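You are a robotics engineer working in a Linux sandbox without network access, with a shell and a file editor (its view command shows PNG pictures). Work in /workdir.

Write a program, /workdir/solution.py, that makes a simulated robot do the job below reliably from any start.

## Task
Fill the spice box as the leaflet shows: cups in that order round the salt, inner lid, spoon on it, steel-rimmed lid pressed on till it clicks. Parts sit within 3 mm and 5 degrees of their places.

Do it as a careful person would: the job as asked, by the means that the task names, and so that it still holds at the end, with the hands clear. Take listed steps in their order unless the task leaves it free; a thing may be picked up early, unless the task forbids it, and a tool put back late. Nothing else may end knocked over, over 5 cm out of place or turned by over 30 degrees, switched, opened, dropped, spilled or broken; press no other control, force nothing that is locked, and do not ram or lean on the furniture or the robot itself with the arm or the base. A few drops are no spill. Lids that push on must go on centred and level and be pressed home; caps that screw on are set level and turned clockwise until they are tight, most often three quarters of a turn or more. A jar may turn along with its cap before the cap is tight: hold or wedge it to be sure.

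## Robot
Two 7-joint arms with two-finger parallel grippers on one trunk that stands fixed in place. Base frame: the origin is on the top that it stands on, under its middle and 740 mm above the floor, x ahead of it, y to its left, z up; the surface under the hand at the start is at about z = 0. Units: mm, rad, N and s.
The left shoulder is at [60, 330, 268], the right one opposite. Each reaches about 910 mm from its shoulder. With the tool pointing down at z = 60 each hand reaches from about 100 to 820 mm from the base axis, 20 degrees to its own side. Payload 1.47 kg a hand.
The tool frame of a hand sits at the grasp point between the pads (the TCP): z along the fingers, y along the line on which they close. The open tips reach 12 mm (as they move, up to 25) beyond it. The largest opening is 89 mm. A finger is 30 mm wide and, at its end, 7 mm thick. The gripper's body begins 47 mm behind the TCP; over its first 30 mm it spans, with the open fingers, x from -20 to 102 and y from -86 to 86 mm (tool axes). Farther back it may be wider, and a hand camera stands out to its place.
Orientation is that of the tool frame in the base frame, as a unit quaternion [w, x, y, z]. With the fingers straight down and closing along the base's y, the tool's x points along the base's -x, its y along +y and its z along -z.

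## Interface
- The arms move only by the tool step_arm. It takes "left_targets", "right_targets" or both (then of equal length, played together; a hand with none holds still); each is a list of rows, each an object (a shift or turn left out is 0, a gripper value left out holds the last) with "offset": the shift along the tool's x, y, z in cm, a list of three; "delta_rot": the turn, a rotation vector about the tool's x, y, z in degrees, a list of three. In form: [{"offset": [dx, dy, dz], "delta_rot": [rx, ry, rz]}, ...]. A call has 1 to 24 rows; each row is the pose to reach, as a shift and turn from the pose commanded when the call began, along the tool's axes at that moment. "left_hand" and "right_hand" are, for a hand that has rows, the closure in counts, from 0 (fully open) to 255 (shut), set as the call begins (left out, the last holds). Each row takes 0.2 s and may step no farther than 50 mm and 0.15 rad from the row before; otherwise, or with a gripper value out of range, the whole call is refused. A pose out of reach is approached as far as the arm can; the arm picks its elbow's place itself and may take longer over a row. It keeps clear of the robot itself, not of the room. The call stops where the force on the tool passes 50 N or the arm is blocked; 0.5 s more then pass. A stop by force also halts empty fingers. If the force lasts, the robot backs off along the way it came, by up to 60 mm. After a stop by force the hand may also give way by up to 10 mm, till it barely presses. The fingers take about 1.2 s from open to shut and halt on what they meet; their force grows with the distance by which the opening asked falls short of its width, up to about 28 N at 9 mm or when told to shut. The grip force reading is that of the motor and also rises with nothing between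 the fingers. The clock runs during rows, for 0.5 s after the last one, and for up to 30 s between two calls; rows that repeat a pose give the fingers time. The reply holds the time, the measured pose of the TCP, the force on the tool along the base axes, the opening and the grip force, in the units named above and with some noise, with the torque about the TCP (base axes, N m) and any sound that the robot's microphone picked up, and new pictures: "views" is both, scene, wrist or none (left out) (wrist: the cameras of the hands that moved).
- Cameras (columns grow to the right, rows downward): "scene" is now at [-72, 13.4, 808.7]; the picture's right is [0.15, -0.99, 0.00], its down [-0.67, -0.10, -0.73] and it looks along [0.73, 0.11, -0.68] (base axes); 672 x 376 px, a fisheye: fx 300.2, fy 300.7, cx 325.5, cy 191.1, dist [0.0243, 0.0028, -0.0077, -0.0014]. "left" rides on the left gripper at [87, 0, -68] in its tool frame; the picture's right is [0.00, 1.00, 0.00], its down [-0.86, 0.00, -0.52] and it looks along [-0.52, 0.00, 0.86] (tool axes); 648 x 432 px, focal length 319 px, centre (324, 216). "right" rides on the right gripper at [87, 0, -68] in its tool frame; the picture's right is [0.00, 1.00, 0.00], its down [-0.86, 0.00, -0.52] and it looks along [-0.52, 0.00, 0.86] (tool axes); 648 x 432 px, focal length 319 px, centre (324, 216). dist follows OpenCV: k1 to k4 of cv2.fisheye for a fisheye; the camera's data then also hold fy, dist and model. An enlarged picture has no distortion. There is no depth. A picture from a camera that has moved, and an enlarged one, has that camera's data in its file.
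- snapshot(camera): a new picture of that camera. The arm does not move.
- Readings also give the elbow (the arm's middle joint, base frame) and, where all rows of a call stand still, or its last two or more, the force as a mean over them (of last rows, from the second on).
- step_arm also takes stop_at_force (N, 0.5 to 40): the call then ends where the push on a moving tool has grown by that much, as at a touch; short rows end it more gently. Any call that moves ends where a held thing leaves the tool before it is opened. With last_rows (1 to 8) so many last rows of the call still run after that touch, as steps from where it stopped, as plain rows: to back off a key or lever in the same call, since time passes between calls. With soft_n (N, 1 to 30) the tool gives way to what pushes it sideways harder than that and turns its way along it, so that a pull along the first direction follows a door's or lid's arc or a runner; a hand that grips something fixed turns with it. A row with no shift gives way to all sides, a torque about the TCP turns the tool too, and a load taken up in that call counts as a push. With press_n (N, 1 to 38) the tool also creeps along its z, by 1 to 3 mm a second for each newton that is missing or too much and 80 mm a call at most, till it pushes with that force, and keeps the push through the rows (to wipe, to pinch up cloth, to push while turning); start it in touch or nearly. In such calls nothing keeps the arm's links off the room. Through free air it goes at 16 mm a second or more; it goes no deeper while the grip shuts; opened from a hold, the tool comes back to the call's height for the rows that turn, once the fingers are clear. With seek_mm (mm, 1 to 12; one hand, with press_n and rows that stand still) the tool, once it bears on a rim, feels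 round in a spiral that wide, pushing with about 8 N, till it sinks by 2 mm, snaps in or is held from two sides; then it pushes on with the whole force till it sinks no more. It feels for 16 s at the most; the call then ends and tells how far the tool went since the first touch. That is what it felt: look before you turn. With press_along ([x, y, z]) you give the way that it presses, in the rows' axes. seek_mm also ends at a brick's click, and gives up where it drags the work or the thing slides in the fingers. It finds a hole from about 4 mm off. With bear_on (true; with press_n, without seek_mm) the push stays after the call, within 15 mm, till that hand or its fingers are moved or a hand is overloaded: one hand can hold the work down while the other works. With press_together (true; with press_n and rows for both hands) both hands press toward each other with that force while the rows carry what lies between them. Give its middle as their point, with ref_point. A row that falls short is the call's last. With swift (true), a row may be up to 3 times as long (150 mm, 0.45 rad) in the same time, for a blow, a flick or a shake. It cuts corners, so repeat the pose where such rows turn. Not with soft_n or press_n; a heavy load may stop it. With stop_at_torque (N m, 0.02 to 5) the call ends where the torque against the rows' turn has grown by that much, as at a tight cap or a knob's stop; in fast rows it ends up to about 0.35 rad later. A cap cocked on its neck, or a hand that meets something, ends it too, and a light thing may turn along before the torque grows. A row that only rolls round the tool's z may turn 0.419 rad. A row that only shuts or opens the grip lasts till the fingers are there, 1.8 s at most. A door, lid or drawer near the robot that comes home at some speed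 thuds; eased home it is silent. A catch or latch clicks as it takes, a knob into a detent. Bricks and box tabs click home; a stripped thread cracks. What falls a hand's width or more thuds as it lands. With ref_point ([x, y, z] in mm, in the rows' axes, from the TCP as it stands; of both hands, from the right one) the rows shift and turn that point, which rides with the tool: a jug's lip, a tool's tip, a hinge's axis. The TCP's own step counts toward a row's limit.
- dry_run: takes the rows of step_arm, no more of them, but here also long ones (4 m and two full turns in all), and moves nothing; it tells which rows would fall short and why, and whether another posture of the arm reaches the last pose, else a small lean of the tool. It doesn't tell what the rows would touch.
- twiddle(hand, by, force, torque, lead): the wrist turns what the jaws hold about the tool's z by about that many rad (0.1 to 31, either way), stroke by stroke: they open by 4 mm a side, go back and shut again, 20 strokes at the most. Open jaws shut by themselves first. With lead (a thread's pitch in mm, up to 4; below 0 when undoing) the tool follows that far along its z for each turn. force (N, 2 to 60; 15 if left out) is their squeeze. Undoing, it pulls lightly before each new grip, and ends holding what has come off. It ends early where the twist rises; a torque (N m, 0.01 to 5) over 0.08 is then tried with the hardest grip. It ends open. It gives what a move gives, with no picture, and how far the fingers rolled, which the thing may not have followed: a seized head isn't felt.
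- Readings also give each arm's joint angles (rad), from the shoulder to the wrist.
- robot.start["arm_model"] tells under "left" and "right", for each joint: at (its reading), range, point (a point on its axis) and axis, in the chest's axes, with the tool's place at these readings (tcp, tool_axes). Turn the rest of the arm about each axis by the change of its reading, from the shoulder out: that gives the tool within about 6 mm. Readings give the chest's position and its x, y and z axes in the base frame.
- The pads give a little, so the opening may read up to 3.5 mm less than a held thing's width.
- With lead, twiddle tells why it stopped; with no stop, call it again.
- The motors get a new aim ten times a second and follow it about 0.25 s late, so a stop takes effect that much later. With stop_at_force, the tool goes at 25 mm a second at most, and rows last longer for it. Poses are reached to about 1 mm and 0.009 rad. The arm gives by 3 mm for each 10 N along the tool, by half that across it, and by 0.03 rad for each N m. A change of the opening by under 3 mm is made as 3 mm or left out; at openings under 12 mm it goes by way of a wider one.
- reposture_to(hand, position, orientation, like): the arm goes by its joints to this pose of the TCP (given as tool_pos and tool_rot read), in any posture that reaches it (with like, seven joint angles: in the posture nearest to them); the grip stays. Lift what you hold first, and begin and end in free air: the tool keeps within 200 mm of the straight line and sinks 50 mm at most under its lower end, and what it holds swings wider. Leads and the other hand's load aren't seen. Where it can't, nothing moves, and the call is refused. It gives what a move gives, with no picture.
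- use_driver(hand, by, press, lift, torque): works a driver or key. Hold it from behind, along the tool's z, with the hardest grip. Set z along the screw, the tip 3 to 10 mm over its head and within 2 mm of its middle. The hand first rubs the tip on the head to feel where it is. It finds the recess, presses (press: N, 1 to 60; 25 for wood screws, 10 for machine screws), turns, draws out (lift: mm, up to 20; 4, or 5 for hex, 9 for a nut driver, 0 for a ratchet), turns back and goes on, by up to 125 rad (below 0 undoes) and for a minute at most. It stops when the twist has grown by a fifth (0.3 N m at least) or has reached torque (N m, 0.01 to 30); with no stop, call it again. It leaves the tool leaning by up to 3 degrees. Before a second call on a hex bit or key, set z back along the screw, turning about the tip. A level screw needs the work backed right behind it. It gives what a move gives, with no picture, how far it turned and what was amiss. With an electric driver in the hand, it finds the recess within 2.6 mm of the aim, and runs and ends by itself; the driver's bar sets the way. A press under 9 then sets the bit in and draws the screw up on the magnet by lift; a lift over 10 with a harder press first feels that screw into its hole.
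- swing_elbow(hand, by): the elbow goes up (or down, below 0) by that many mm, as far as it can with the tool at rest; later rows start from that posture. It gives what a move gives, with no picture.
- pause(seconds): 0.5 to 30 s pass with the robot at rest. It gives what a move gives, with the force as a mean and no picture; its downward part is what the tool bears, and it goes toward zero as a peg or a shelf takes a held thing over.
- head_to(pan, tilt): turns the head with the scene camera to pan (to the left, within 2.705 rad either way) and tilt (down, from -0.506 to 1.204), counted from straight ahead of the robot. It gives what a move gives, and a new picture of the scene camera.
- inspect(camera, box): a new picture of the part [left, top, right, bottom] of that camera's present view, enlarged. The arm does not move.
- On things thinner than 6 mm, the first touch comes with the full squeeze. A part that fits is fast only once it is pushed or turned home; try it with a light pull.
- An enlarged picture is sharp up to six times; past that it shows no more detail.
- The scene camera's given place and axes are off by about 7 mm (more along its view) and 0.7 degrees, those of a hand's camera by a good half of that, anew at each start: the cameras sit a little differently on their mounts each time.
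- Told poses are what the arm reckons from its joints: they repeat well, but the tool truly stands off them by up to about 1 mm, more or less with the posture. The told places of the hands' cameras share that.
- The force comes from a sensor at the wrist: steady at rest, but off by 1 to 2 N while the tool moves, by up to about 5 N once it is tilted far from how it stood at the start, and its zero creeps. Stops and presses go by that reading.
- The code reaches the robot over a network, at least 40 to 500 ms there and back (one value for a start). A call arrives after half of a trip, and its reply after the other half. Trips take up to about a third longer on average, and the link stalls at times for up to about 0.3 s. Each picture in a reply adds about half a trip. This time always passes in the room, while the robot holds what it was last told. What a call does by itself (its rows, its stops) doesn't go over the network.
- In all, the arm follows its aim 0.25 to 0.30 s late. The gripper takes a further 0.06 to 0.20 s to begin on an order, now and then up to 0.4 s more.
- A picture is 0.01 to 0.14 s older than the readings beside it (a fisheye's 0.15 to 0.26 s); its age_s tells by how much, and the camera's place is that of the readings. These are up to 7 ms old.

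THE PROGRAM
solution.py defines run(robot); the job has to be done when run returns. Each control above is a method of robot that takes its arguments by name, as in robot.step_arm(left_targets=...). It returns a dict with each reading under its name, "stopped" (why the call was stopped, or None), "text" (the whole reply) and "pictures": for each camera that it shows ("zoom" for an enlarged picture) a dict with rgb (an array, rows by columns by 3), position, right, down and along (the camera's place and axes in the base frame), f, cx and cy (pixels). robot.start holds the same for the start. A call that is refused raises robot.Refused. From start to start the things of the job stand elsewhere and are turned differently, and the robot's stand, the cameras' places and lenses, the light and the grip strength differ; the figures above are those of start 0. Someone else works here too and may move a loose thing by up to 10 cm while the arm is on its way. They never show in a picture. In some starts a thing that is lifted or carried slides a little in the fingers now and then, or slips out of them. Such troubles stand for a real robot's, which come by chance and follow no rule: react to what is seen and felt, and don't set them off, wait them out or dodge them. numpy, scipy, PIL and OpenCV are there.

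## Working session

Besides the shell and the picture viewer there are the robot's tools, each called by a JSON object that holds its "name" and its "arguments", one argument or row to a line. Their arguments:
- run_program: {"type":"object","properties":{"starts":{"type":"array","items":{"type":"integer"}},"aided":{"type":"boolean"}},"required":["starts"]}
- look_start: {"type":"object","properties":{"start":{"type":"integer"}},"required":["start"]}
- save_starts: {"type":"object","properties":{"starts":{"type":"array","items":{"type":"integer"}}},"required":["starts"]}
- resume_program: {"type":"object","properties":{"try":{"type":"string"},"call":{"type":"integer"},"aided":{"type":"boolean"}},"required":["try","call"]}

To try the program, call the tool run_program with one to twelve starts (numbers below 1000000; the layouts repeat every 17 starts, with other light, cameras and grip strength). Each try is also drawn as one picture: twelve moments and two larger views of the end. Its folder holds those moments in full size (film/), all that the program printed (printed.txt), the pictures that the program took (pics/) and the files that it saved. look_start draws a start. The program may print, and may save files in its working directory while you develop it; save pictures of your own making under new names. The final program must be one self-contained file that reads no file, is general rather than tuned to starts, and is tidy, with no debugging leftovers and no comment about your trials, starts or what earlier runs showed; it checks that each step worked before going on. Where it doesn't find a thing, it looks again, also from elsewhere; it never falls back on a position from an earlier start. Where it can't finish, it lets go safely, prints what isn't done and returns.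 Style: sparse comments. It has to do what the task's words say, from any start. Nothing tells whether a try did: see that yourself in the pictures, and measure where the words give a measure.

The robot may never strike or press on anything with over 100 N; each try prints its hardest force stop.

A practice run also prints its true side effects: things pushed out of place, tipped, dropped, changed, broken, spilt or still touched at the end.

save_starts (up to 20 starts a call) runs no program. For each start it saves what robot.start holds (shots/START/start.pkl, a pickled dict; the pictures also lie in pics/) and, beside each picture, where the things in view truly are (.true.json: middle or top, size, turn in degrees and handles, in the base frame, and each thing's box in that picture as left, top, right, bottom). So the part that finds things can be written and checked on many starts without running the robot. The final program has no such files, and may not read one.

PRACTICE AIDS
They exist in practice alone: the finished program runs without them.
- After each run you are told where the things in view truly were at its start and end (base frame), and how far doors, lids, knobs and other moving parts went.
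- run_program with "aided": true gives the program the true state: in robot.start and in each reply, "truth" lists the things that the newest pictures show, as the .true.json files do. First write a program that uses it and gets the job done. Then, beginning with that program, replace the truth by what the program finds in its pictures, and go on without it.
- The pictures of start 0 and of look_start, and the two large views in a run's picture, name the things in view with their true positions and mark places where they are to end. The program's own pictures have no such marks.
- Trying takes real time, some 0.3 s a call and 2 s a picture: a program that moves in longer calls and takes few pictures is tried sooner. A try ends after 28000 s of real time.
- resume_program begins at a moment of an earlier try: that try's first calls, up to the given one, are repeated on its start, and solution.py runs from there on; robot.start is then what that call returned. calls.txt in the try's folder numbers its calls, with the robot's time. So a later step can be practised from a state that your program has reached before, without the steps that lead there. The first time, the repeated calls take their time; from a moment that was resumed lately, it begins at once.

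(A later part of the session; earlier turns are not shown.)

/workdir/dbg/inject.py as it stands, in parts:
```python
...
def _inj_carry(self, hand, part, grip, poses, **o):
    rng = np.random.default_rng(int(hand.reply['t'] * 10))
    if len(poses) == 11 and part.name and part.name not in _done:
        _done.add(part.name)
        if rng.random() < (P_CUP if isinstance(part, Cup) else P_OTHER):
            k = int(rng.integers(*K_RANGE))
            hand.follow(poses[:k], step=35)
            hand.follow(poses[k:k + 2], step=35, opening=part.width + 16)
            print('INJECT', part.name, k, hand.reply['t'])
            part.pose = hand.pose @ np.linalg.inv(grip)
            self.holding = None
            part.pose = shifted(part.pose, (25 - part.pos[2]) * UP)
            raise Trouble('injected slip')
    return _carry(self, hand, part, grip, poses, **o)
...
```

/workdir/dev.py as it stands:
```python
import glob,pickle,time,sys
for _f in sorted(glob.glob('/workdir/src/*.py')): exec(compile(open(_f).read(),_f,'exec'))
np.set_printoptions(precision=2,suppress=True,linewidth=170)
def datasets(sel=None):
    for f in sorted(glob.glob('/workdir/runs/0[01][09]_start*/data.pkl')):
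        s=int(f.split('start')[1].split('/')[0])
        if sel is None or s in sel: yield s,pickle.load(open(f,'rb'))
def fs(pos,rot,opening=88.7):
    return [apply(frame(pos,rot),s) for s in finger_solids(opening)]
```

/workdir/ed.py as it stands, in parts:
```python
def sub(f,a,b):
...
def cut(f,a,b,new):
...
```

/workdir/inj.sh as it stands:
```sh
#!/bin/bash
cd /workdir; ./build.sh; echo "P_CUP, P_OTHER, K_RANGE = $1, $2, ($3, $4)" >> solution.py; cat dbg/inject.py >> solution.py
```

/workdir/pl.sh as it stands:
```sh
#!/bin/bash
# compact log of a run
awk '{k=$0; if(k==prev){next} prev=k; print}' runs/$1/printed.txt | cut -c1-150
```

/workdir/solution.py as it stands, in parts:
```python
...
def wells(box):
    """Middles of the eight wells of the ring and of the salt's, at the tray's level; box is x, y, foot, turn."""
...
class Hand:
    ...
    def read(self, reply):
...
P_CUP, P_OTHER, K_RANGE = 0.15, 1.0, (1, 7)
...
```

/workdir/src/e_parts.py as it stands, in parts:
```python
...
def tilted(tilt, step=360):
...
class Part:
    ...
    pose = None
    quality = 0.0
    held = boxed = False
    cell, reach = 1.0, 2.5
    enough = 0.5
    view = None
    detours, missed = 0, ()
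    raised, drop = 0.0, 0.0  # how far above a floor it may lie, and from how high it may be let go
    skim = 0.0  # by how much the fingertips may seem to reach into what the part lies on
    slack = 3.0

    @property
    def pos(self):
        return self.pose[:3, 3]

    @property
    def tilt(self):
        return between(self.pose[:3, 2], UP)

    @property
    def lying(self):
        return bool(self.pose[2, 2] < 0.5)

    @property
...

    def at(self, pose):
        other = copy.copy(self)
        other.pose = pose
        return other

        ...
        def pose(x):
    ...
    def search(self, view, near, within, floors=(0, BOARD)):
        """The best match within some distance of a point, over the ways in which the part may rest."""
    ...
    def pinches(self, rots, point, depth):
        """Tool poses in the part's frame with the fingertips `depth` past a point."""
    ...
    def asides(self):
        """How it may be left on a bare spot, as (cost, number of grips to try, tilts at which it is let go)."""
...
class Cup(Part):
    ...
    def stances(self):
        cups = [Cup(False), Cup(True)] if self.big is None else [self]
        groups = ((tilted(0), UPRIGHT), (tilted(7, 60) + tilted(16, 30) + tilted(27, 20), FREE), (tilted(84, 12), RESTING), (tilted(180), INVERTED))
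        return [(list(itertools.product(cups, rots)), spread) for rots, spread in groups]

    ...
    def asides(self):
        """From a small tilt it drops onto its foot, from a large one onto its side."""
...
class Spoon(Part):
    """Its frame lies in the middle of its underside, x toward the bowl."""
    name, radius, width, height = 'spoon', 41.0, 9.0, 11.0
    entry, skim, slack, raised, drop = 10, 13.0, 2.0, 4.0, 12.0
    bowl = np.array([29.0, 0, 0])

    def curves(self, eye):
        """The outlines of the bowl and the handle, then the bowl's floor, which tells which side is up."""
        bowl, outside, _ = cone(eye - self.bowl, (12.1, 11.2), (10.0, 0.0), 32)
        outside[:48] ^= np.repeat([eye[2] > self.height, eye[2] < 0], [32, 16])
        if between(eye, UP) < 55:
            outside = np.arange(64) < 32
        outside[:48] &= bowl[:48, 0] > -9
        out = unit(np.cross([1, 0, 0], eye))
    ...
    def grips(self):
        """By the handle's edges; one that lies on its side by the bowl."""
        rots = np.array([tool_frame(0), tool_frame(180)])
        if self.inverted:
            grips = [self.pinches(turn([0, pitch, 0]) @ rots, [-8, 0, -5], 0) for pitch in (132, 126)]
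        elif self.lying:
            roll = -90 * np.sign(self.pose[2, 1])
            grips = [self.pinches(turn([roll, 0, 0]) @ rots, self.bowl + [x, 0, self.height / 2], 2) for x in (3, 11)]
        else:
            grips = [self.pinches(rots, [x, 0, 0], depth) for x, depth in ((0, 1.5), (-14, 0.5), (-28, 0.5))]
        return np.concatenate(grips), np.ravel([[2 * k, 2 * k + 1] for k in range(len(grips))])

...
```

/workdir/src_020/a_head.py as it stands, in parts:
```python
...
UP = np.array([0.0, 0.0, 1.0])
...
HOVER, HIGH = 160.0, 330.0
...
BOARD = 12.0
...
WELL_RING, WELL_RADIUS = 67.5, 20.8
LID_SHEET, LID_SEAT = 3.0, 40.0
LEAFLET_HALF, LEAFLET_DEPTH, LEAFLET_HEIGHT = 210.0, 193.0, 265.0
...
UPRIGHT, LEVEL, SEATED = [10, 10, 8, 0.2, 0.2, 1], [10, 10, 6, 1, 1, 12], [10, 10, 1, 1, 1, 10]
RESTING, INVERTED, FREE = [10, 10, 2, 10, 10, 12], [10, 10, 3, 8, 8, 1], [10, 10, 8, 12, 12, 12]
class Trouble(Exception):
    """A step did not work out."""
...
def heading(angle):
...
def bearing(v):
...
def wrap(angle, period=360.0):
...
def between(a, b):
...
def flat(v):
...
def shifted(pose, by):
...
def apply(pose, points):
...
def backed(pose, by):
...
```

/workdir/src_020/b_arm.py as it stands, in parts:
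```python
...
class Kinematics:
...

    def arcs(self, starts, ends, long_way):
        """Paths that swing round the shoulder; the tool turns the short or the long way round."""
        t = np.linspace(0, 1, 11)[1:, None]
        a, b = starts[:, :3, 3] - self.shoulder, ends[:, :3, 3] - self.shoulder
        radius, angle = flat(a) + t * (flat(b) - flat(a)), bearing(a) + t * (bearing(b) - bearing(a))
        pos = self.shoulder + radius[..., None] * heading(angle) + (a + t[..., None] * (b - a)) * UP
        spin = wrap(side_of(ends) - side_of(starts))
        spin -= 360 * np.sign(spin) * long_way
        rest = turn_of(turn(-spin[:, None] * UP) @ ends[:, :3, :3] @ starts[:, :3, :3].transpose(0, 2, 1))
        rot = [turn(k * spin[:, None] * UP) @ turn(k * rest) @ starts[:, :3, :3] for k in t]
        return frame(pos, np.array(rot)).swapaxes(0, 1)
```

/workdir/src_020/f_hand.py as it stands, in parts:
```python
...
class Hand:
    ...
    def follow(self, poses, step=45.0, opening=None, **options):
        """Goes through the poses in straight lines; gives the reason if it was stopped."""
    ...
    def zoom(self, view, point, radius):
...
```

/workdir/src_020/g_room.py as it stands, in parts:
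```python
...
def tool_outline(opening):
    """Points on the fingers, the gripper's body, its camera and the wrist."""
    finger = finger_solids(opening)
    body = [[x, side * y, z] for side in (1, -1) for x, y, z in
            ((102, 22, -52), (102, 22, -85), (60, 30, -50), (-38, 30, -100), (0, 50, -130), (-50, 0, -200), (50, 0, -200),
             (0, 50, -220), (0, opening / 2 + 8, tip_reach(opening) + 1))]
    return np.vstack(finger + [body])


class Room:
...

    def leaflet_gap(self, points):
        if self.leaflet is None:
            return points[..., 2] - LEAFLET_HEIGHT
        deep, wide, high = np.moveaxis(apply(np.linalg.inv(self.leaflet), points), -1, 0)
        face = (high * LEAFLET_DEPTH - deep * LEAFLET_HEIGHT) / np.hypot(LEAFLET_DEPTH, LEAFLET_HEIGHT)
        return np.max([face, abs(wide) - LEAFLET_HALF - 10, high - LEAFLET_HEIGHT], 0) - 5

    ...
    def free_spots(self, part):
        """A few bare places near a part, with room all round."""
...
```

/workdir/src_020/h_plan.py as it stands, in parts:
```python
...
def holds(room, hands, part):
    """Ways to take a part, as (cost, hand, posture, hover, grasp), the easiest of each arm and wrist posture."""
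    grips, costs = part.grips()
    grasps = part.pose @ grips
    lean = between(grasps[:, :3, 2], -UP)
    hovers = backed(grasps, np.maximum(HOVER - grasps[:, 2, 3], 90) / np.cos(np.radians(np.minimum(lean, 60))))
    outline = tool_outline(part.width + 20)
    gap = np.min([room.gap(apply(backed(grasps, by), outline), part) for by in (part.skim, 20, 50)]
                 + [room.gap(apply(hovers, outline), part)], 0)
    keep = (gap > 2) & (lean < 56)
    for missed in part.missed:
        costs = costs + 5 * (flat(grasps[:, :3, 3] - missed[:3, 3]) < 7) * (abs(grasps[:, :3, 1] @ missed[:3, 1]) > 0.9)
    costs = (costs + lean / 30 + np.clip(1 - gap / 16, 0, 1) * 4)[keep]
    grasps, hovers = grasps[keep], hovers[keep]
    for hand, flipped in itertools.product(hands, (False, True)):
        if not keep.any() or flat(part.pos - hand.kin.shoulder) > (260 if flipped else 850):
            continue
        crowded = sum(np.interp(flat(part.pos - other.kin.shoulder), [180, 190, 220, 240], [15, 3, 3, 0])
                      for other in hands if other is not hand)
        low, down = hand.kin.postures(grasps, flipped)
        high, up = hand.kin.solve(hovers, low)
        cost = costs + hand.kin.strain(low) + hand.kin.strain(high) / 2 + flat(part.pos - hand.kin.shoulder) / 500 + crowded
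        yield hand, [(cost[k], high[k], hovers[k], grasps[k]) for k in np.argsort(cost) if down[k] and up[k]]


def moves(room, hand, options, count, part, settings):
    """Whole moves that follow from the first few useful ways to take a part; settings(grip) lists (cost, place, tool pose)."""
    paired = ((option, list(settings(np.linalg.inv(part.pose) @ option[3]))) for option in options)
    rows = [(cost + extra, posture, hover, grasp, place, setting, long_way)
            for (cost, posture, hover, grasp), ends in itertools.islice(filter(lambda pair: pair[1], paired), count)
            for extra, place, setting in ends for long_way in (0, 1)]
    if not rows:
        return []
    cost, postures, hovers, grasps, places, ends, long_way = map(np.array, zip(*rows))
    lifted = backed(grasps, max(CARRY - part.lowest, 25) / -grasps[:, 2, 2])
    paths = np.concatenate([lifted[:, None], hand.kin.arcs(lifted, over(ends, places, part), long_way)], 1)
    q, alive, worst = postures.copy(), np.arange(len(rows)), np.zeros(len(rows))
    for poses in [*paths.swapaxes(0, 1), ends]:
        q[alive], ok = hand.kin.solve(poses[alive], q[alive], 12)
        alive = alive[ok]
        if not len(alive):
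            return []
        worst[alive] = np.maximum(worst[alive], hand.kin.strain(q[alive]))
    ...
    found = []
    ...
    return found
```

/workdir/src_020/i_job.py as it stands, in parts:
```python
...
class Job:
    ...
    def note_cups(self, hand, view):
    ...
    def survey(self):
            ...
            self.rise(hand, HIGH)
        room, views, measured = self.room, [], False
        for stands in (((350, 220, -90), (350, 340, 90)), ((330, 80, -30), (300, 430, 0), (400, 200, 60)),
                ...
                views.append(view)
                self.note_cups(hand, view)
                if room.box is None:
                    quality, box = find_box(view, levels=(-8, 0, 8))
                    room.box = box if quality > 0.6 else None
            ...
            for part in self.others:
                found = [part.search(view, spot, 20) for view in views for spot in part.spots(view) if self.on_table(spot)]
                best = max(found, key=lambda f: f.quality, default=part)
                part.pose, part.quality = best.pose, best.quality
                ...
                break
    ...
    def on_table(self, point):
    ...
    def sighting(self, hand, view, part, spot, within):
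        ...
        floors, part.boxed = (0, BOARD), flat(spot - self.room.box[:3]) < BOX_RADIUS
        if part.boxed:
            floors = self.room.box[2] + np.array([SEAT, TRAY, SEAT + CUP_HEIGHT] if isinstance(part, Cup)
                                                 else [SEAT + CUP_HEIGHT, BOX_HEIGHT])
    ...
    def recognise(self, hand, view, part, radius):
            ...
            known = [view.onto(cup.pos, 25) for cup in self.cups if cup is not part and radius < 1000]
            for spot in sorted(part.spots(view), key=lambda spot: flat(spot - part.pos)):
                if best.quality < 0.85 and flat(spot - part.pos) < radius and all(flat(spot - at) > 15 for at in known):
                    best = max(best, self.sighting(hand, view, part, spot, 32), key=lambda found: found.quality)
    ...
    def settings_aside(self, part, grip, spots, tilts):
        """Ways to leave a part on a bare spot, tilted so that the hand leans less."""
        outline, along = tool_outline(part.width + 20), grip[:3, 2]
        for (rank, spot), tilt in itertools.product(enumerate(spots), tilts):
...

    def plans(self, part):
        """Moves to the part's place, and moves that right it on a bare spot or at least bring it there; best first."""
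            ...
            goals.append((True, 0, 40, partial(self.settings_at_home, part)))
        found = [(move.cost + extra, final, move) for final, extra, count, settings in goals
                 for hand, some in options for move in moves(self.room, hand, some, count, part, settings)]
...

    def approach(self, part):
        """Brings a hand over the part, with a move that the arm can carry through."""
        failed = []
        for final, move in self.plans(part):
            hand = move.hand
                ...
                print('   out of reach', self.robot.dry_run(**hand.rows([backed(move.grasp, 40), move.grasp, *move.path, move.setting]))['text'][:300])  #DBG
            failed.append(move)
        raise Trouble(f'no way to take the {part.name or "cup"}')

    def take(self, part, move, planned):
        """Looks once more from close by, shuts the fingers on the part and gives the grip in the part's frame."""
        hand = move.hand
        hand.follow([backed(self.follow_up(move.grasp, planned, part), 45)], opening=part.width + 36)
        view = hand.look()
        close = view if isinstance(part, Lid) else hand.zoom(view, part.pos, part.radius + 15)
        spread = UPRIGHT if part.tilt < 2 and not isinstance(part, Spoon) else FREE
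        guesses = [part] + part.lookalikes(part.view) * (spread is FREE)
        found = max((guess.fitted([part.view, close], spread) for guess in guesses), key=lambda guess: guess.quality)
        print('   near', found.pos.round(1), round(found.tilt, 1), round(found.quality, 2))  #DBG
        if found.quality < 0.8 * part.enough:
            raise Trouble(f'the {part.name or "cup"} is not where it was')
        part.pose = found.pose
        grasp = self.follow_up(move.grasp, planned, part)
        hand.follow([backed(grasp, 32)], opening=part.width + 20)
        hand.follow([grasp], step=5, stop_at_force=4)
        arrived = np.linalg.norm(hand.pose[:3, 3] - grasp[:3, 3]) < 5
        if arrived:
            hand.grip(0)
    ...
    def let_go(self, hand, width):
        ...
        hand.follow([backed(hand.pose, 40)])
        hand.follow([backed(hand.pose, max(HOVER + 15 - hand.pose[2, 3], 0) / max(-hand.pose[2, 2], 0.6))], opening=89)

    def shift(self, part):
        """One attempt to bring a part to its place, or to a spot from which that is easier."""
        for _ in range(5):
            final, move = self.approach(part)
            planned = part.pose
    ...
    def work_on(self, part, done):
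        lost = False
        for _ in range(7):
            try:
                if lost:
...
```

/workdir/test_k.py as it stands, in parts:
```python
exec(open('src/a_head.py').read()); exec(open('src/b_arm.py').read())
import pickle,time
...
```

```bash
cd /workdir && python3 - <<'EOF'
from ed import *
# wall, wrist
sub('g_room.py',"""             (0, 50, -220), (0, opening""","""             (0, 50, -220), (-45, 0, -290), (45, 0, -290), (0, 45, -290), (0, opening""")
sub('g_room.py',"""    def leaflet_gap(self, points):
""","""    def leaflet_gap(self, points):
        \"\"\"The distance to the leaflet or to the wall behind it.\"\"\"
""")
sub('g_room.py',"return np.max([face, abs(wide) - LEAFLET_HALF - 10, high - LEAFLET_HEIGHT], 0) - 5",
 "return np.minimum(np.max([face, abs(wide) - LEAFLET_HALF - 10, high - LEAFLET_HEIGHT], 0) - 5, LEAFLET_DEPTH + 10 - deep)")
sub('i_job.py',"""        hand.follow([backed(hand.pose, max(HOVER + 15 - hand.pose[2, 3], 0) / max(-hand.pose[2, 2], 0.6))], opening=89)
""","""        away = -hand.pose[:3, 2] if between(hand.pose[:3, 2], -UP) < 28 else UP
        hand.follow([shifted(hand.pose, max(HOVER + 15 - hand.pose[2, 3], 0) * away / away[2])], opening=89)
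""")
# straighter paths
cut('b_arm.py','''        """Paths that swing round''','''        spin = wrap(''','''        """Straight paths, bent where they would come close to the shoulder; the tool turns the short or the long way round."""
        t = np.linspace(0, 1, 11)[1:, None]
        a, b = starts[:, :3, 3] - self.shoulder, ends[:, :3, 3] - self.shoulder
        line = a + t[..., None] * (b - a)
        radius = np.maximum(flat(line), np.minimum(flat(a) + t * (flat(b) - flat(a)), 240))
        pos = self.shoulder + radius[..., None] * heading(bearing(line)) + line * UP
''')
sub('b_arm.py','def arcs(','def paths(')
sub('h_plan.py','hand.kin.arcs(','hand.kin.paths(')
# openings, skim
sub('e_parts.py',"""    def at(self, pose):""","""    @property
    def opening(self):
        return self.width + 20

    def at(self, pose):""")
sub('e_parts.py',"    skim = 0.0  # by how much the fingertips may seem to reach into what the part lies on","    skim = 0.0  # up to this height the fingertips may seem to reach into what the part lies on")
sub('e_parts.py',"""    entry, skim, slack, raised, drop = 10, 13.0, 2.0, 4.0, 12.0
    bowl = np.array([29.0, 0, 0])
""","""    entry, skim, slack, raised, drop = 10, 10.0, 2.0, 4.0, 12.0
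    bowl = np.array([29.0, 0, 0])

    @property
    def opening(self):
        return self.width + (18 if self.lying else 11)
""")
sub('e_parts.py',"[self.pinches(rots, [x, 0, 0], depth) for x, depth in ((0, 1.5), (-14, 0.5), (-28, 0.5))]","[self.pinches(rots, [x, 0, 0], 2.5) for x in (0, -14, -28)]")
cut('h_plan.py',"    outline = tool_outline(part.width + 20)","    keep = ","""    points = np.concatenate([apply(poses, tool_outline(part.opening))
                             for poses in (grasps, backed(grasps, 20), backed(grasps, 50), hovers)], 1)
    if part.skim:
        points[..., 2] = np.maximum(points[..., 2], part.lowest + part.skim)
    gap = room.gap(points, part)
""")
sub('i_job.py',"outline, along = tool_outline(part.width + 20), grip","outline, along = tool_outline(part.opening), grip")
sub('i_job.py',"hand.follow([backed(grasp, 32)], opening=part.width + 20)","hand.follow([backed(grasp, 32)], opening=part.opening)")
sub('i_job.py',"grasp[:3, 3]) < 5\n","grasp[:3, 3]) < 6\n")
sub('i_job.py',"""        spread = UPRIGHT if part.tilt < 2 and not isinstance(part, Spoon) else FREE
""","""        spread = FREE if part.tilt > 2 else LEVEL if isinstance(part, Spoon) else UPRIGHT
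""")
sub('i_job.py',"for _ in range(7):\n            try:","for _ in range(10):\n            try:")
# floors
sub('i_job.py',"""        if part.boxed:
            floors =""","""        lid = self.others[-1]
        if part is not lid and lid in self.room.parts and flat(spot - lid.pos) < lid.radius:
            floors = (BOARD, lid.pos[2] + WINDOW)
        if part.boxed:
            floors =""")
sub('a_head.py',"LID_SHEET, LID_SEAT = 3.0, 40.0","LID_SHEET, LID_SEAT, WINDOW = 3.0, 40.0, 27.0")
# tumbled cups
cut('e_parts.py',"        groups = ((tilted(0), UPRIGHT), (tilted(7, 60)","        return [(list(itertools.product(cups","""        groups = [(tilted(0), UPRIGHT), (tilted(7, 60) + tilted(16, 30) + tilted(27, 20), FREE),
                  (tilted(84, 12), RESTING), (tilted(180), INVERTED)]
        if self.boxed:
            groups += [(tilted(tilt, 15), FREE) for tilt in (55, 115, 145)]
""")
# survey: spoon close-ups
sub('i_job.py',"        room, views, measured = self.room, [], False","        room, views, close_ups, measured = self.room, [], [], False")
sub('i_job.py',"""                self.note_cups(hand, view)
""","""                self.note_cups(hand, view)
                close_ups += [hand.zoom(view, spot, 75) for spot in Spoon().spots(view)]
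""")
sub('i_job.py',"""                found = [part.search(view, spot, 20) for view in views for spot in part.spots(view) if self.on_table(spot)]
""","""                found = [part.search(view, spot, 20) for view in (views if isinstance(part, Lid) else close_ups)
                         for spot in part.spots(view) if self.on_table(spot)]
""")
# making room
cut('i_job.py',"    def plans(self, part):","        found = [(move.cost + extra","""    def plans(self, part, spots):
        \"\"\"Moves to the given spots; else to the part's place, or to a bare spot where it is righted. Best first.\"\"\"
        options = list(holds(self.room, self.hands, part))
        aside = partial(self.settings_aside, part, spots=spots or self.room.free_spots(part))
        goals = [(False, extra, count, partial(aside, tilts=tilts))
                 for extra, count, tilts in ([(0, 6, (0,))] if spots else part.asides())]
        if part.name and not part.lying and not spots:
            goals.append((True, 0, 40, partial(self.settings_at_home, part)))
""")
sub('i_job.py',"    def approach(self, part):","    def approach(self, part, spots):")
sub('i_job.py',"in self.plans(part):","in self.plans(part, spots):")
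sub('i_job.py',"""            failed.append(move)
        raise Trouble(f'no way to take the {part.name or "cup"}')
""","""            failed.append(move)
        if not spots:
            self.make_room(part)
        raise Trouble(f'there was no way to take the {part.name or "cup"}')

    def make_room(self, part):
        \"\"\"Moves the nearest loose part a little away from one that it hems in.\"\"\"
        loose = [other for other in self.room.parts if other is not part and other not in self.placed]
        for other in sorted(loose, key=lambda other: flat(other.pos - part.pos) - other.radius):
            steps = sorted(45 * heading(np.arange(0, 360, 30)), key=lambda step: -flat(other.pos + step - part.pos))[:5]
            outline = apply(other.pose, other.outline()) + 5 * UP
            spots = [np.r_[(other.pos + step)[:2], BOARD] for step in steps if self.room.gap(outline + step, other) > 3]
            if spots and flat(other.pos - part.pos) < other.radius + part.radius + 20:
                return self.shift(other, spots)
""")
sub('i_job.py',"    def shift(self, part):","    def shift(self, part, spots=None):")
sub('i_job.py',"final, move = self.approach(part)","final, move = self.approach(part, spots)")
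EOF
cat t36.py t37.py; grep -n "arcs\|\.plans(" t*.py | head
```

```text
from t10 import *
from multiprocessing import Pool
cv2.setNumThreads(1)
def one(seed):
    rng=np.random.default_rng(seed); s=int(rng.integers(17)); j=setup(s); P={p.name:p for p in j.room.parts}
    k=int(rng.integers(9)); names=j.steps()
    if any(n not in P for n in names[:9]): return None
    for m in names[:k]: P[m].pose=j.home(P[m]); j.placed.append(P[m])
    p=P[names[k]]; by=j.room.box[1]
    for _ in range(50):
        at=p.pos+rng.uniform(0,.6)*(j.room.box[:3]-p.pos)+rng.normal(0,45,3)
        floor=12 if 200<at[0]<540 and abs(at[1]-by)<430 else 0
        kind=rng.choice([84,84,180,0]); rot=turn(kind*heading(rng.uniform(0,360)))
        pose=frame(np.r_[at[:2],floor-(p.outline()@rot[2]).min()],rot)
        pts=apply(pose,p.outline()); pts[:,2]=25
        if j.room.gap(pts,p,-99)>0 and flat(at-j.room.box[:3])>125 and at[0]>50: break
    p.pose=pose; t=time.time(); plans=j.plans(p); nh=sum(len(o) for _,o in holds(j.room,j.hands,p))
    chain=[]; pl=plans; pose0=p.pose
    while pl and len(chain)<6:
        final,m=pl[0]; g=np.linalg.inv(p.pose)@m.grasp
        chain.append(('F' if final else 'A%d'%round(between(m.place[:3,2],UP)))+('e' if abs(g[2,1])>.7 else '')+m.hand.name[0]+'/%d'%m.cost)
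        if final: break
        ti=between(m.place[:3,2],UP); ti=0 if ti<40 else 84 if ti<130 else 180
        rot=turn(ti*heading(bearing(m.place[:3,2])+90)); p.pose=frame(np.r_[m.place[:2,3],12-(p.outline()@rot[2]).min()],rot); p.detours+=1; pl=j.plans(p)
    p.pose=pose0; plans=plans if chain and chain[-1][0]=='F' else []
    near=sorted([(flat(p.pos-q[:3])-q[2],n) for n,q in zip(['armL','armR','mast'],np.array(j.room.fixed))]+[(flat(p.pos-j.room.box[:3])-106,'box')]+[(flat(p.pos-np.array(o.posts()[0][:3]))-o.posts()[0][2],o.name[:5]) for o in j.room.parts if o is not p]+[(j.room.leaflet_gap(p.pos[None])[0],'leaf')])[:2]
    return seed,s,p.name[:5],p.pos[:2].round(0),int(kind),round(float(bearing(rot[:,2]))),nh,len(plans),chain,[(round(d),n) for d,n in near],round(time.time()-t,1)
if __name__=='__main__':
    with Pool(2) as Pl: R=[r for r in Pl.map(one,range(int(sys.argv[1]))) if r]
    for r in R:
        if not r[7] or len(r[8])>2+(r[4]==180): print(*r)
    for kind in (0,84,180): print(kind,sum(r[4]==kind for r in R),'none',sum(r[4]==kind and not r[7] for r in R),'t',np.mean([r[-1] for r in R if r[4]==kind]))
from t10 import *
def show(j,p,tag):
    t=time.time(); pl=j.plans(p); f,m=pl[0] if pl else (None,None)
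    print(tag,len(pl),m and (f,m.hand.name,round(m.cost,1),'lean',round(between(m.grasp[:3,2],-UP)),'tip z',apply(m.grasp,tool_outline(p.width+20))[:,2].min().round(1),'set lean',round(between(m.setting[:3,2],-UP)),'tilt',round(between(m.place[:3,2],UP)),'x down',m.place[2,0].round(1)),round(time.time()-t,1))
for s in (0,3,6):
    j=setup(s); P={p.name:p for p in j.room.parts}
    for m in j.steps()[:9]: P[m].pose=j.home(P[m]); j.placed.append(P[m])
    p=P['inner lid']
    for r,t in ((125,25),(166,18),(100,29)):
        d=heading(65); p.pose=frame(j.room.box[:3]+r*d+98*np.sin(np.radians(t))*UP,turn(t*heading(155))); show(j,p,f'inner {t}')
    p.pose=j.home(p); j.placed.append(p); p=P['spoon']; at=p.pos*[1,1,0]+[30,30,12]
    for roll in (82,-82,180):
        for yaw in (-100,10,130):
            rot=turn(yaw*UP)@turn([0,-6,0])@turn([roll,0,0]); p.pose=frame(at-(p.outline()@rot[2]).min()*UP,rot); show(j,p,f'spoon {roll} {yaw}')
t10.py:32:        m=next(iter(j.plans(p)),None)
t36.py:17:    p.pose=pose; t=time.time(); plans=j.plans(p); nh=sum(len(o) for _,o in holds(j.room,j.hands,p))
t36.py:24:        rot=turn(ti*heading(bearing(m.place[:3,2])+90)); p.pose=frame(np.r_[m.place[:2,3],12-(p.outline()@rot[2]).min()],rot); p.detours+=1; pl=j.plans(p)
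t37.py:3:    t=time.time(); pl=j.plans(p); f,m=pl[0] if pl else (None,None)
```

```bash
cd /workdir && sed -i 's/j\.plans(p)/j.plans(p,None)/g' t10.py t36.py t37.py && cat t10.py && OMP_NUM_THREADS=1 timeout 550 python3 t10.py 2>&1 | tail -40
```

```text
from dev import *
import json
class R:
    Refused=RuntimeError
NAMES={'flat inner lid':InnerLid,'deep window lid':OuterLid,'brass spice spoon':Spoon}
def truth(s):
    T={}
    for c in ['scene','left','right']:
        for t in json.load(open(f'shots/{s}/pics/000_{c}.true.json'))['things']: T[t['name']]=t
    return T
def setup(s):
    r=R(); r.start=pickle.load(open(f'shots/{s}/start.pkl','rb')); j=Job(r); T=truth(s)
    b=T['round spice box']['centre']; j.room.box=np.array([b[0],b[1],12,0.]); l=T['spice box leaflet']['centre']; j.room.leaflet=frame([l[0]-96,l[1],0])
    by=T['blue work board']['centre'][1]
    j.room.free=np.array([[x,y,12] for x in range(245,500,20) for y in np.arange(by-385,by+385,20)],float)
    for n,t in T.items():
        c=np.array(t['centre'],float)
        if n in NAMES:
            p=[o for o in j.others if isinstance(o,NAMES[n])][0]; p.pose=frame([c[0],c[1],20 if 'spoon' in n else 12],turn(-90*UP))
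        elif 'cup' in n:
            p=Cup('salt' in n); p.name=n[:-4]; d=180 if c[0]<200 else 0 if c[0]>540 else 90*np.sign(c[1]-by)
            if t['tilt']>60: d=175 if c[1]>0 else -85
            p.pose=frame(c,turn(t['tilt']*heading(d+90))); j.cups.append(p)
    j.room.parts=j.cups+[o for o in j.others if o.pose is not None]
    return j
if __name__=='__main__':
  for s in map(int,sys.argv[1:]):
    j=setup(s); P={p.name:p for p in j.room.parts}
    for n in j.steps():
        if n not in P: print(s,n,'unknown'); continue
        t=time.time(); p=P[n]
        m=next(iter(j.plans(p,None)),None)
        r=min(flat(p.pos-h.kin.shoulder) for h in j.hands)
        if m is None: print(s,n,'NONE',p.pos,r)
        elif m[1].cost>6 or not m[0]:
            f,m=m; print(s,n[:6],f'r{r:.0f} t{p.tilt:.0f}',f,m.hand.name,round(m.cost,1),'side',round(float(wrap(side_of(m.grasp)-bearing(p.pos-m.hand.kin.shoulder)))),'lean',round(between(m.grasp[:3,2],-UP)),m.posture.round(1),round(time.time()-t,1))
        p.pose=j.home(p); j.placed.append(p)
```

```bash
cd /workdir && (OMP_NUM_THREADS=1 timeout 550 python3 t10.py 0 1 2 3 4 5 6 7 8 > o1.txt 2>&1 & OMP_NUM_THREADS=1 timeout 550 python3 t10.py 9 10 11 12 13 14 15 16 > o2.txt 2>&1; wait); cat o1.txt o2.txt | cut -c1-120 | grep -v unknown; grep -c unknown o1.txt o2.txt
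```

```text
0 chilli r128 t27 False left 5.3 side -27 lean 30 [ 0.7 -0.6  0.2  2.8 -0.1  1.4  0.3] 3.9
1 corian r130 t0 True right 7.2 side 30 lean 12 [ 0.1 -0.4  0.7  2.6 -3.  -1.   2.5] 3.7
2 turmer r120 t0 True right 8.0 side 27 lean 12 [-0.3 -0.4  0.6  2.6 -3.  -1.   2.5] 4.1
6 chilli r112 t0 True left 8.1 side -21 lean 12 [ 0.1 -0.4  0.6  2.6 -3.  -1.   2.6] 3.5
8 chilli r123 t0 True left 7.2 side -25 lean 12 [-0.3 -0.4  0.6  2.6 -3.  -1.   2.6] 4.2
8 turmer r123 t0 True right 7.7 side 18 lean 12 [ 0.1 -0.4  0.6  2.6 -3.  -1.   2.7] 4.4
12 chilli r337 t21 True right 6.7 side -13 lean 18 [ 1.4 -0.1  0.1  2.3 -0.3  1.1  0.6] 3.3
13 urad d r110 t0 True right 6.6 side 14 lean 12 [-0.6 -0.4  0.5  2.6 -3.  -1.   2.7] 3.9
13 mustar r332 t23 False right 2.5 side -71 lean 1 [ 1.3 -0.2 -0.   2.5  0.   0.9  1.2] 2.5
14 mustar r154 t0 True left 6.5 side -34 lean 0 [ 0.4 -0.5  0.2  2.7 -3.  -0.9  2.3] 4.0
15 mustar r126 t0 True left 7.5 side 26 lean 12 [ 1.3 -0.4 -0.7  2.6  3.  -1.  -2.6] 4.0
15 turmer r140 t0 True right 6.5 side 24 lean 0 [ 0.3 -0.6  0.2  2.7 -3.  -1.   2.5] 3.9
15 corian r130 t32 False right 6.6 side 1 lean 26 [-0.4 -0.5 -0.   2.7  0.   1.4 -0.2] 3.8
16 urad d r249 t83 False right 5.5 side -36 lean 41 [-1.1  0.3 -0.1  1.9  0.2  1.6  0.2] 4.5
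16 mustar r112 t84 False left 11.4 side 151 lean 42 [-0.6 -0.1  0.5  2.4 -0.1  1.6  3. ] 2.1
o1.txt:4
o2.txt:3
```

```bash
cd /workdir && sed -i 's/p.pose=None; box=e\[.box.\]/p.pose=None; box=e["box"]; p.boxed=flat(c-box[:3])<BOX_RADIUS/' t38.py && ./pl.sh 020_start135 | grep -n "INJECT\|FAILED" ; OMP_NUM_THREADS=1 python3 t37.py | awk '$3==0 || $4==0 || NR<8'; OMP_NUM_THREADS=1 python3 t25.py 020_start135
```

```text
83:INJECT urad dal 6 303.5
527:FAILED urad dal the urad dal could not be placed
inner 25 80 (True, 'right', np.float64(4.0), 'lean', 25, 'tip z', np.float64(47.6), 'set lean', 0, 'tilt', 0, 'x down', np.float64(0.0)) 0.8
inner 18 80 (True, 'left', np.float64(1.6), 'lean', 18, 'tip z', np.float64(39.5), 'set lean', 0, 'tilt', 0, 'x down', np.float64(0.0)) 0.8
inner 29 80 (True, 'right', np.float64(3.1), 'lean', 29, 'tip z', np.float64(51.9), 'set lean', 0, 'tilt', 0, 'x down', np.float64(0.0)) 0.8
spoon 82 -100 40 (False, 'right', np.float64(3.7), 'lean', 10, 'tip z', np.float64(17.1), 'set lean', 32, 'tilt', 58, 'x down', np.float64(-0.0)) 0.4
spoon 82 10 40 (False, 'right', np.float64(7.7), 'lean', 10, 'tip z', np.float64(17.1), 'set lean', 32, 'tilt', 58, 'x down', np.float64(-0.0)) 0.3
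spoon 82 130 40 (False, 'right', np.float64(5.6), 'lean', 10, 'tip z', np.float64(17.1), 'set lean', 32, 'tilt', 58, 'x down', np.float64(0.0)) 0.4
spoon -82 -100 40 (False, 'right', np.float64(5.2), 'lean', 10, 'tip z', np.float64(17.1), 'set lean', 32, 'tilt', 58, 'x down', np.float64(-0.0)) 0.5
spoon 82 10 0 None 0.0
spoon -82 10 0 None 0.0
135 urad dal k 6 rel box [  0. -71.] r 71 z 43.0 tilt 114 FAILED 7 
```

```bash
cd /workdir && OMP_NUM_THREADS=1 python3 t38.py 020_start135:urad:304:10
```

```text
135 370.3 [ 340. -121.   43.] 175.0 114 d 485 fit [ 342. -126.   51.] 116 0.85
```

View /tmp/o.png

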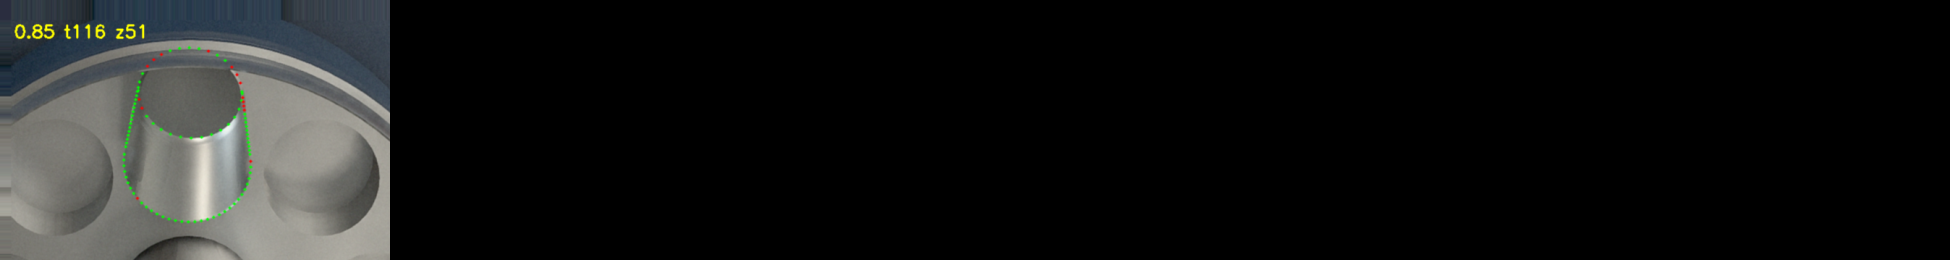

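```bash
cd /workdir && ./pl.sh 020_start135 | sed -n '83,150p' | cut -c1-100
```

```text
INJECT urad dal 6 303.5
Trying again: injected slip
   see urad dal [323.4 -45.4  75.6] 20.9 0.67
      colour [ 0.02  0.1   4.99 -4.26] 25 [19. 25.]
   see urad dal [ 343.3 -140.5   38.3] 31.7 0.54
   see urad dal [338.7 -55.5  89.8] 24.5 0.57
   see urad dal [ 244.8 -407.5   31.4] 1.0 0.42
   see urad dal [340.7 -49.   68.4] 15.0 0.52
   see urad dal [ 212.3 -296.9   33.2] 0.1 0.88
      colour [ 0.2   0.48  4.59 -2.62] 51 [ 3. 23.]
   see urad dal [337.6 -56.8  62.6] 178.1 0.61
   see urad dal [566.8  42.1  34.7] 28.6 0.6
   see urad dal [ 305.1 -385.4   19.4] 0.0 0.37
   see urad dal [336.1 -31.7  75.2] 23.4 0.59
   see urad dal [498.6   1.   31.5] 0.1 0.88
      colour [ 0.24  0.31  4.08 -3.16] 30 [ 1. 10.]
   see urad dal [249.  120.9  28.8] 0.0 0.89
      colour [ 0.09  0.06  3.86 -3.95] 33 [ 1. 33.]
   see urad dal [298.5 397.4  24.3] 23.7 0.94
      colour [ 0.66  0.57  4.39 -3.11] 209 [  3. 105.]
   see urad dal [250.5 122.1  31.4] 0.1 0.87
      colour [ 0.09  0.06  3.78 -3.94] 35 [ 1. 35.]
   see urad dal [667.  164.   38.4] 85.6 0.64
   see urad dal [299.5 397.7  23.5] 23.4 0.97
      colour [ 0.66  0.57  4.4  -3.1 ] 207 [  3. 104.]
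   see urad dal [561.3 338.2  29.7] 75.8 0.47
   see urad dal [ 341.9 -110.6   70.7] 91.0 0.55
   see urad dal [ 163.8 -203.7   15.2] 0.0 0.88
      colour [ 0.95  0.2   3.64 -4.14] 353 [  6. 105.]
   see urad dal [ 508.9 -134.8   28.4] 0.1 0.86
      colour [-0.15  0.68  4.45 -2.96] 126 [ 2. 80.]
   see urad dal [499.7  -2.1  31.5] 0.1 0.86
      colour [ 0.24  0.36  4.03 -3.13] 38 [3. 9.]
   see urad dal [561.4 -44.4  26.8] 85.5 0.42
   see urad dal [ 211.2 -300.2   28.8] 0.1 0.92
      colour [ 0.2   0.47  4.48 -2.66] 51 [ 3. 21.]
   see urad dal [ 245.4 -408.9   32.3] 0.0 0.91
      colour [ 0.34  1.23  4.68 -4.2 ] 501 [  5. 264.]
   see urad dal [ 293.9 -442.3   34.5] 29.1 0.56
   see urad dal [340.6 -91.6  35.2] 83.3 0.62
   see urad dal [ 167.5 -204.8   17.5] 0.0 0.63
   see urad dal [ 510.  -136.9   32.4] 0.1 0.88
      colour [-0.15  0.66  4.69 -2.96] 117 [ 1. 77.]
   see urad dal [ 213.5 -300.5   28.2] 0.0 0.9
      colour [ 0.2   0.48  4.37 -2.69] 53 [ 4. 21.]
   see urad dal [ 246.4 -411.3   27.2] 0.0 0.9
      colour [ 0.34  1.22  4.74 -4.21] 487 [  3. 256.]
   see urad dal [ 333.8 -450.5   31.9] 85.1 0.55
Trying again: the urad dal was not found again
   see urad dal [ 314.4 -126.2   66.1] 81.8 0.51
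   see urad dal [342.2 -46.5  85.5] 15.8 0.6
   see urad dal [ 240.8 -420.1   18.8] 0.0 0.4
   see urad dal [341.8 -48.6  80.7] 6.3 0.57
   see urad dal [ 213.2 -296.2   34.2] 0.0 0.89
      colour [ 0.2   0.49  4.52 -2.62] 54 [ 4. 24.]
   see urad dal [336.3 -58.2  50.7] 179.0 0.61
   see urad dal [574.2  39.3  25. ] 17.6 0.72
      colour [ 0.16  0.41  4.61 -2.11] 45 [ 5. 28.]
   see urad dal [ 307.  -413.5   23.6] 90.0 0.48
   see urad dal [334.4 -53.4  43.1] 30.8 0.63
   see urad dal [498.6   1.   31.6] 0.1 0.88
      colour [ 0.24  0.32  3.97 -3.15] 34 [ 2. 11.]
   see urad dal [248.9 121.   28.8] 0.0 0.9
      colour [ 0.1   0.06  3.71 -3.9 ] 36 [ 2. 36.]
   see urad dal [298.3 398.1  23. ] 23.5 0.94
      colour [ 0.66  0.57  4.38 -3.11] 211 [  3. 106.]
   see urad dal [250.7 121.9  31.1] 0.1 0.88
      colour [ 0.09  0.06  3.85 -3.98] 34 [ 1. 34.]
```

```bash
cd /workdir && python3 - <<'EOF'
from ed import *
sub('i_job.py',"""            for spot in sorted(part.spots(view), key=lambda spot: flat(spot - part.pos)):
""","""            spots = part.spots(view)
            if isinstance(part, Cup) and radius > 150:
                spots += [well + 15 * UP for well in wells(self.room.box) if flat(well - part.pos) < 100]
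            for spot in sorted(spots, key=lambda spot: flat(spot - part.pos)):
""")
s=open('dbg/inject.py').read()
s=s.replace("if rng.random() < (P_CUP if isinstance(part, Cup) else P_OTHER):","if rng.random() < (P_CUP if isinstance(part, Cup) else P_OTHER if isinstance(part, Spoon) else P_OTHER / 3):")
open('dbg/inject.py','w').write(s)
EOF
./inj.sh 0.15 1.0 1 7; python3 -c "import ast;ast.parse(open('solution.py').read())"
```

```text
1696 solution.py
```

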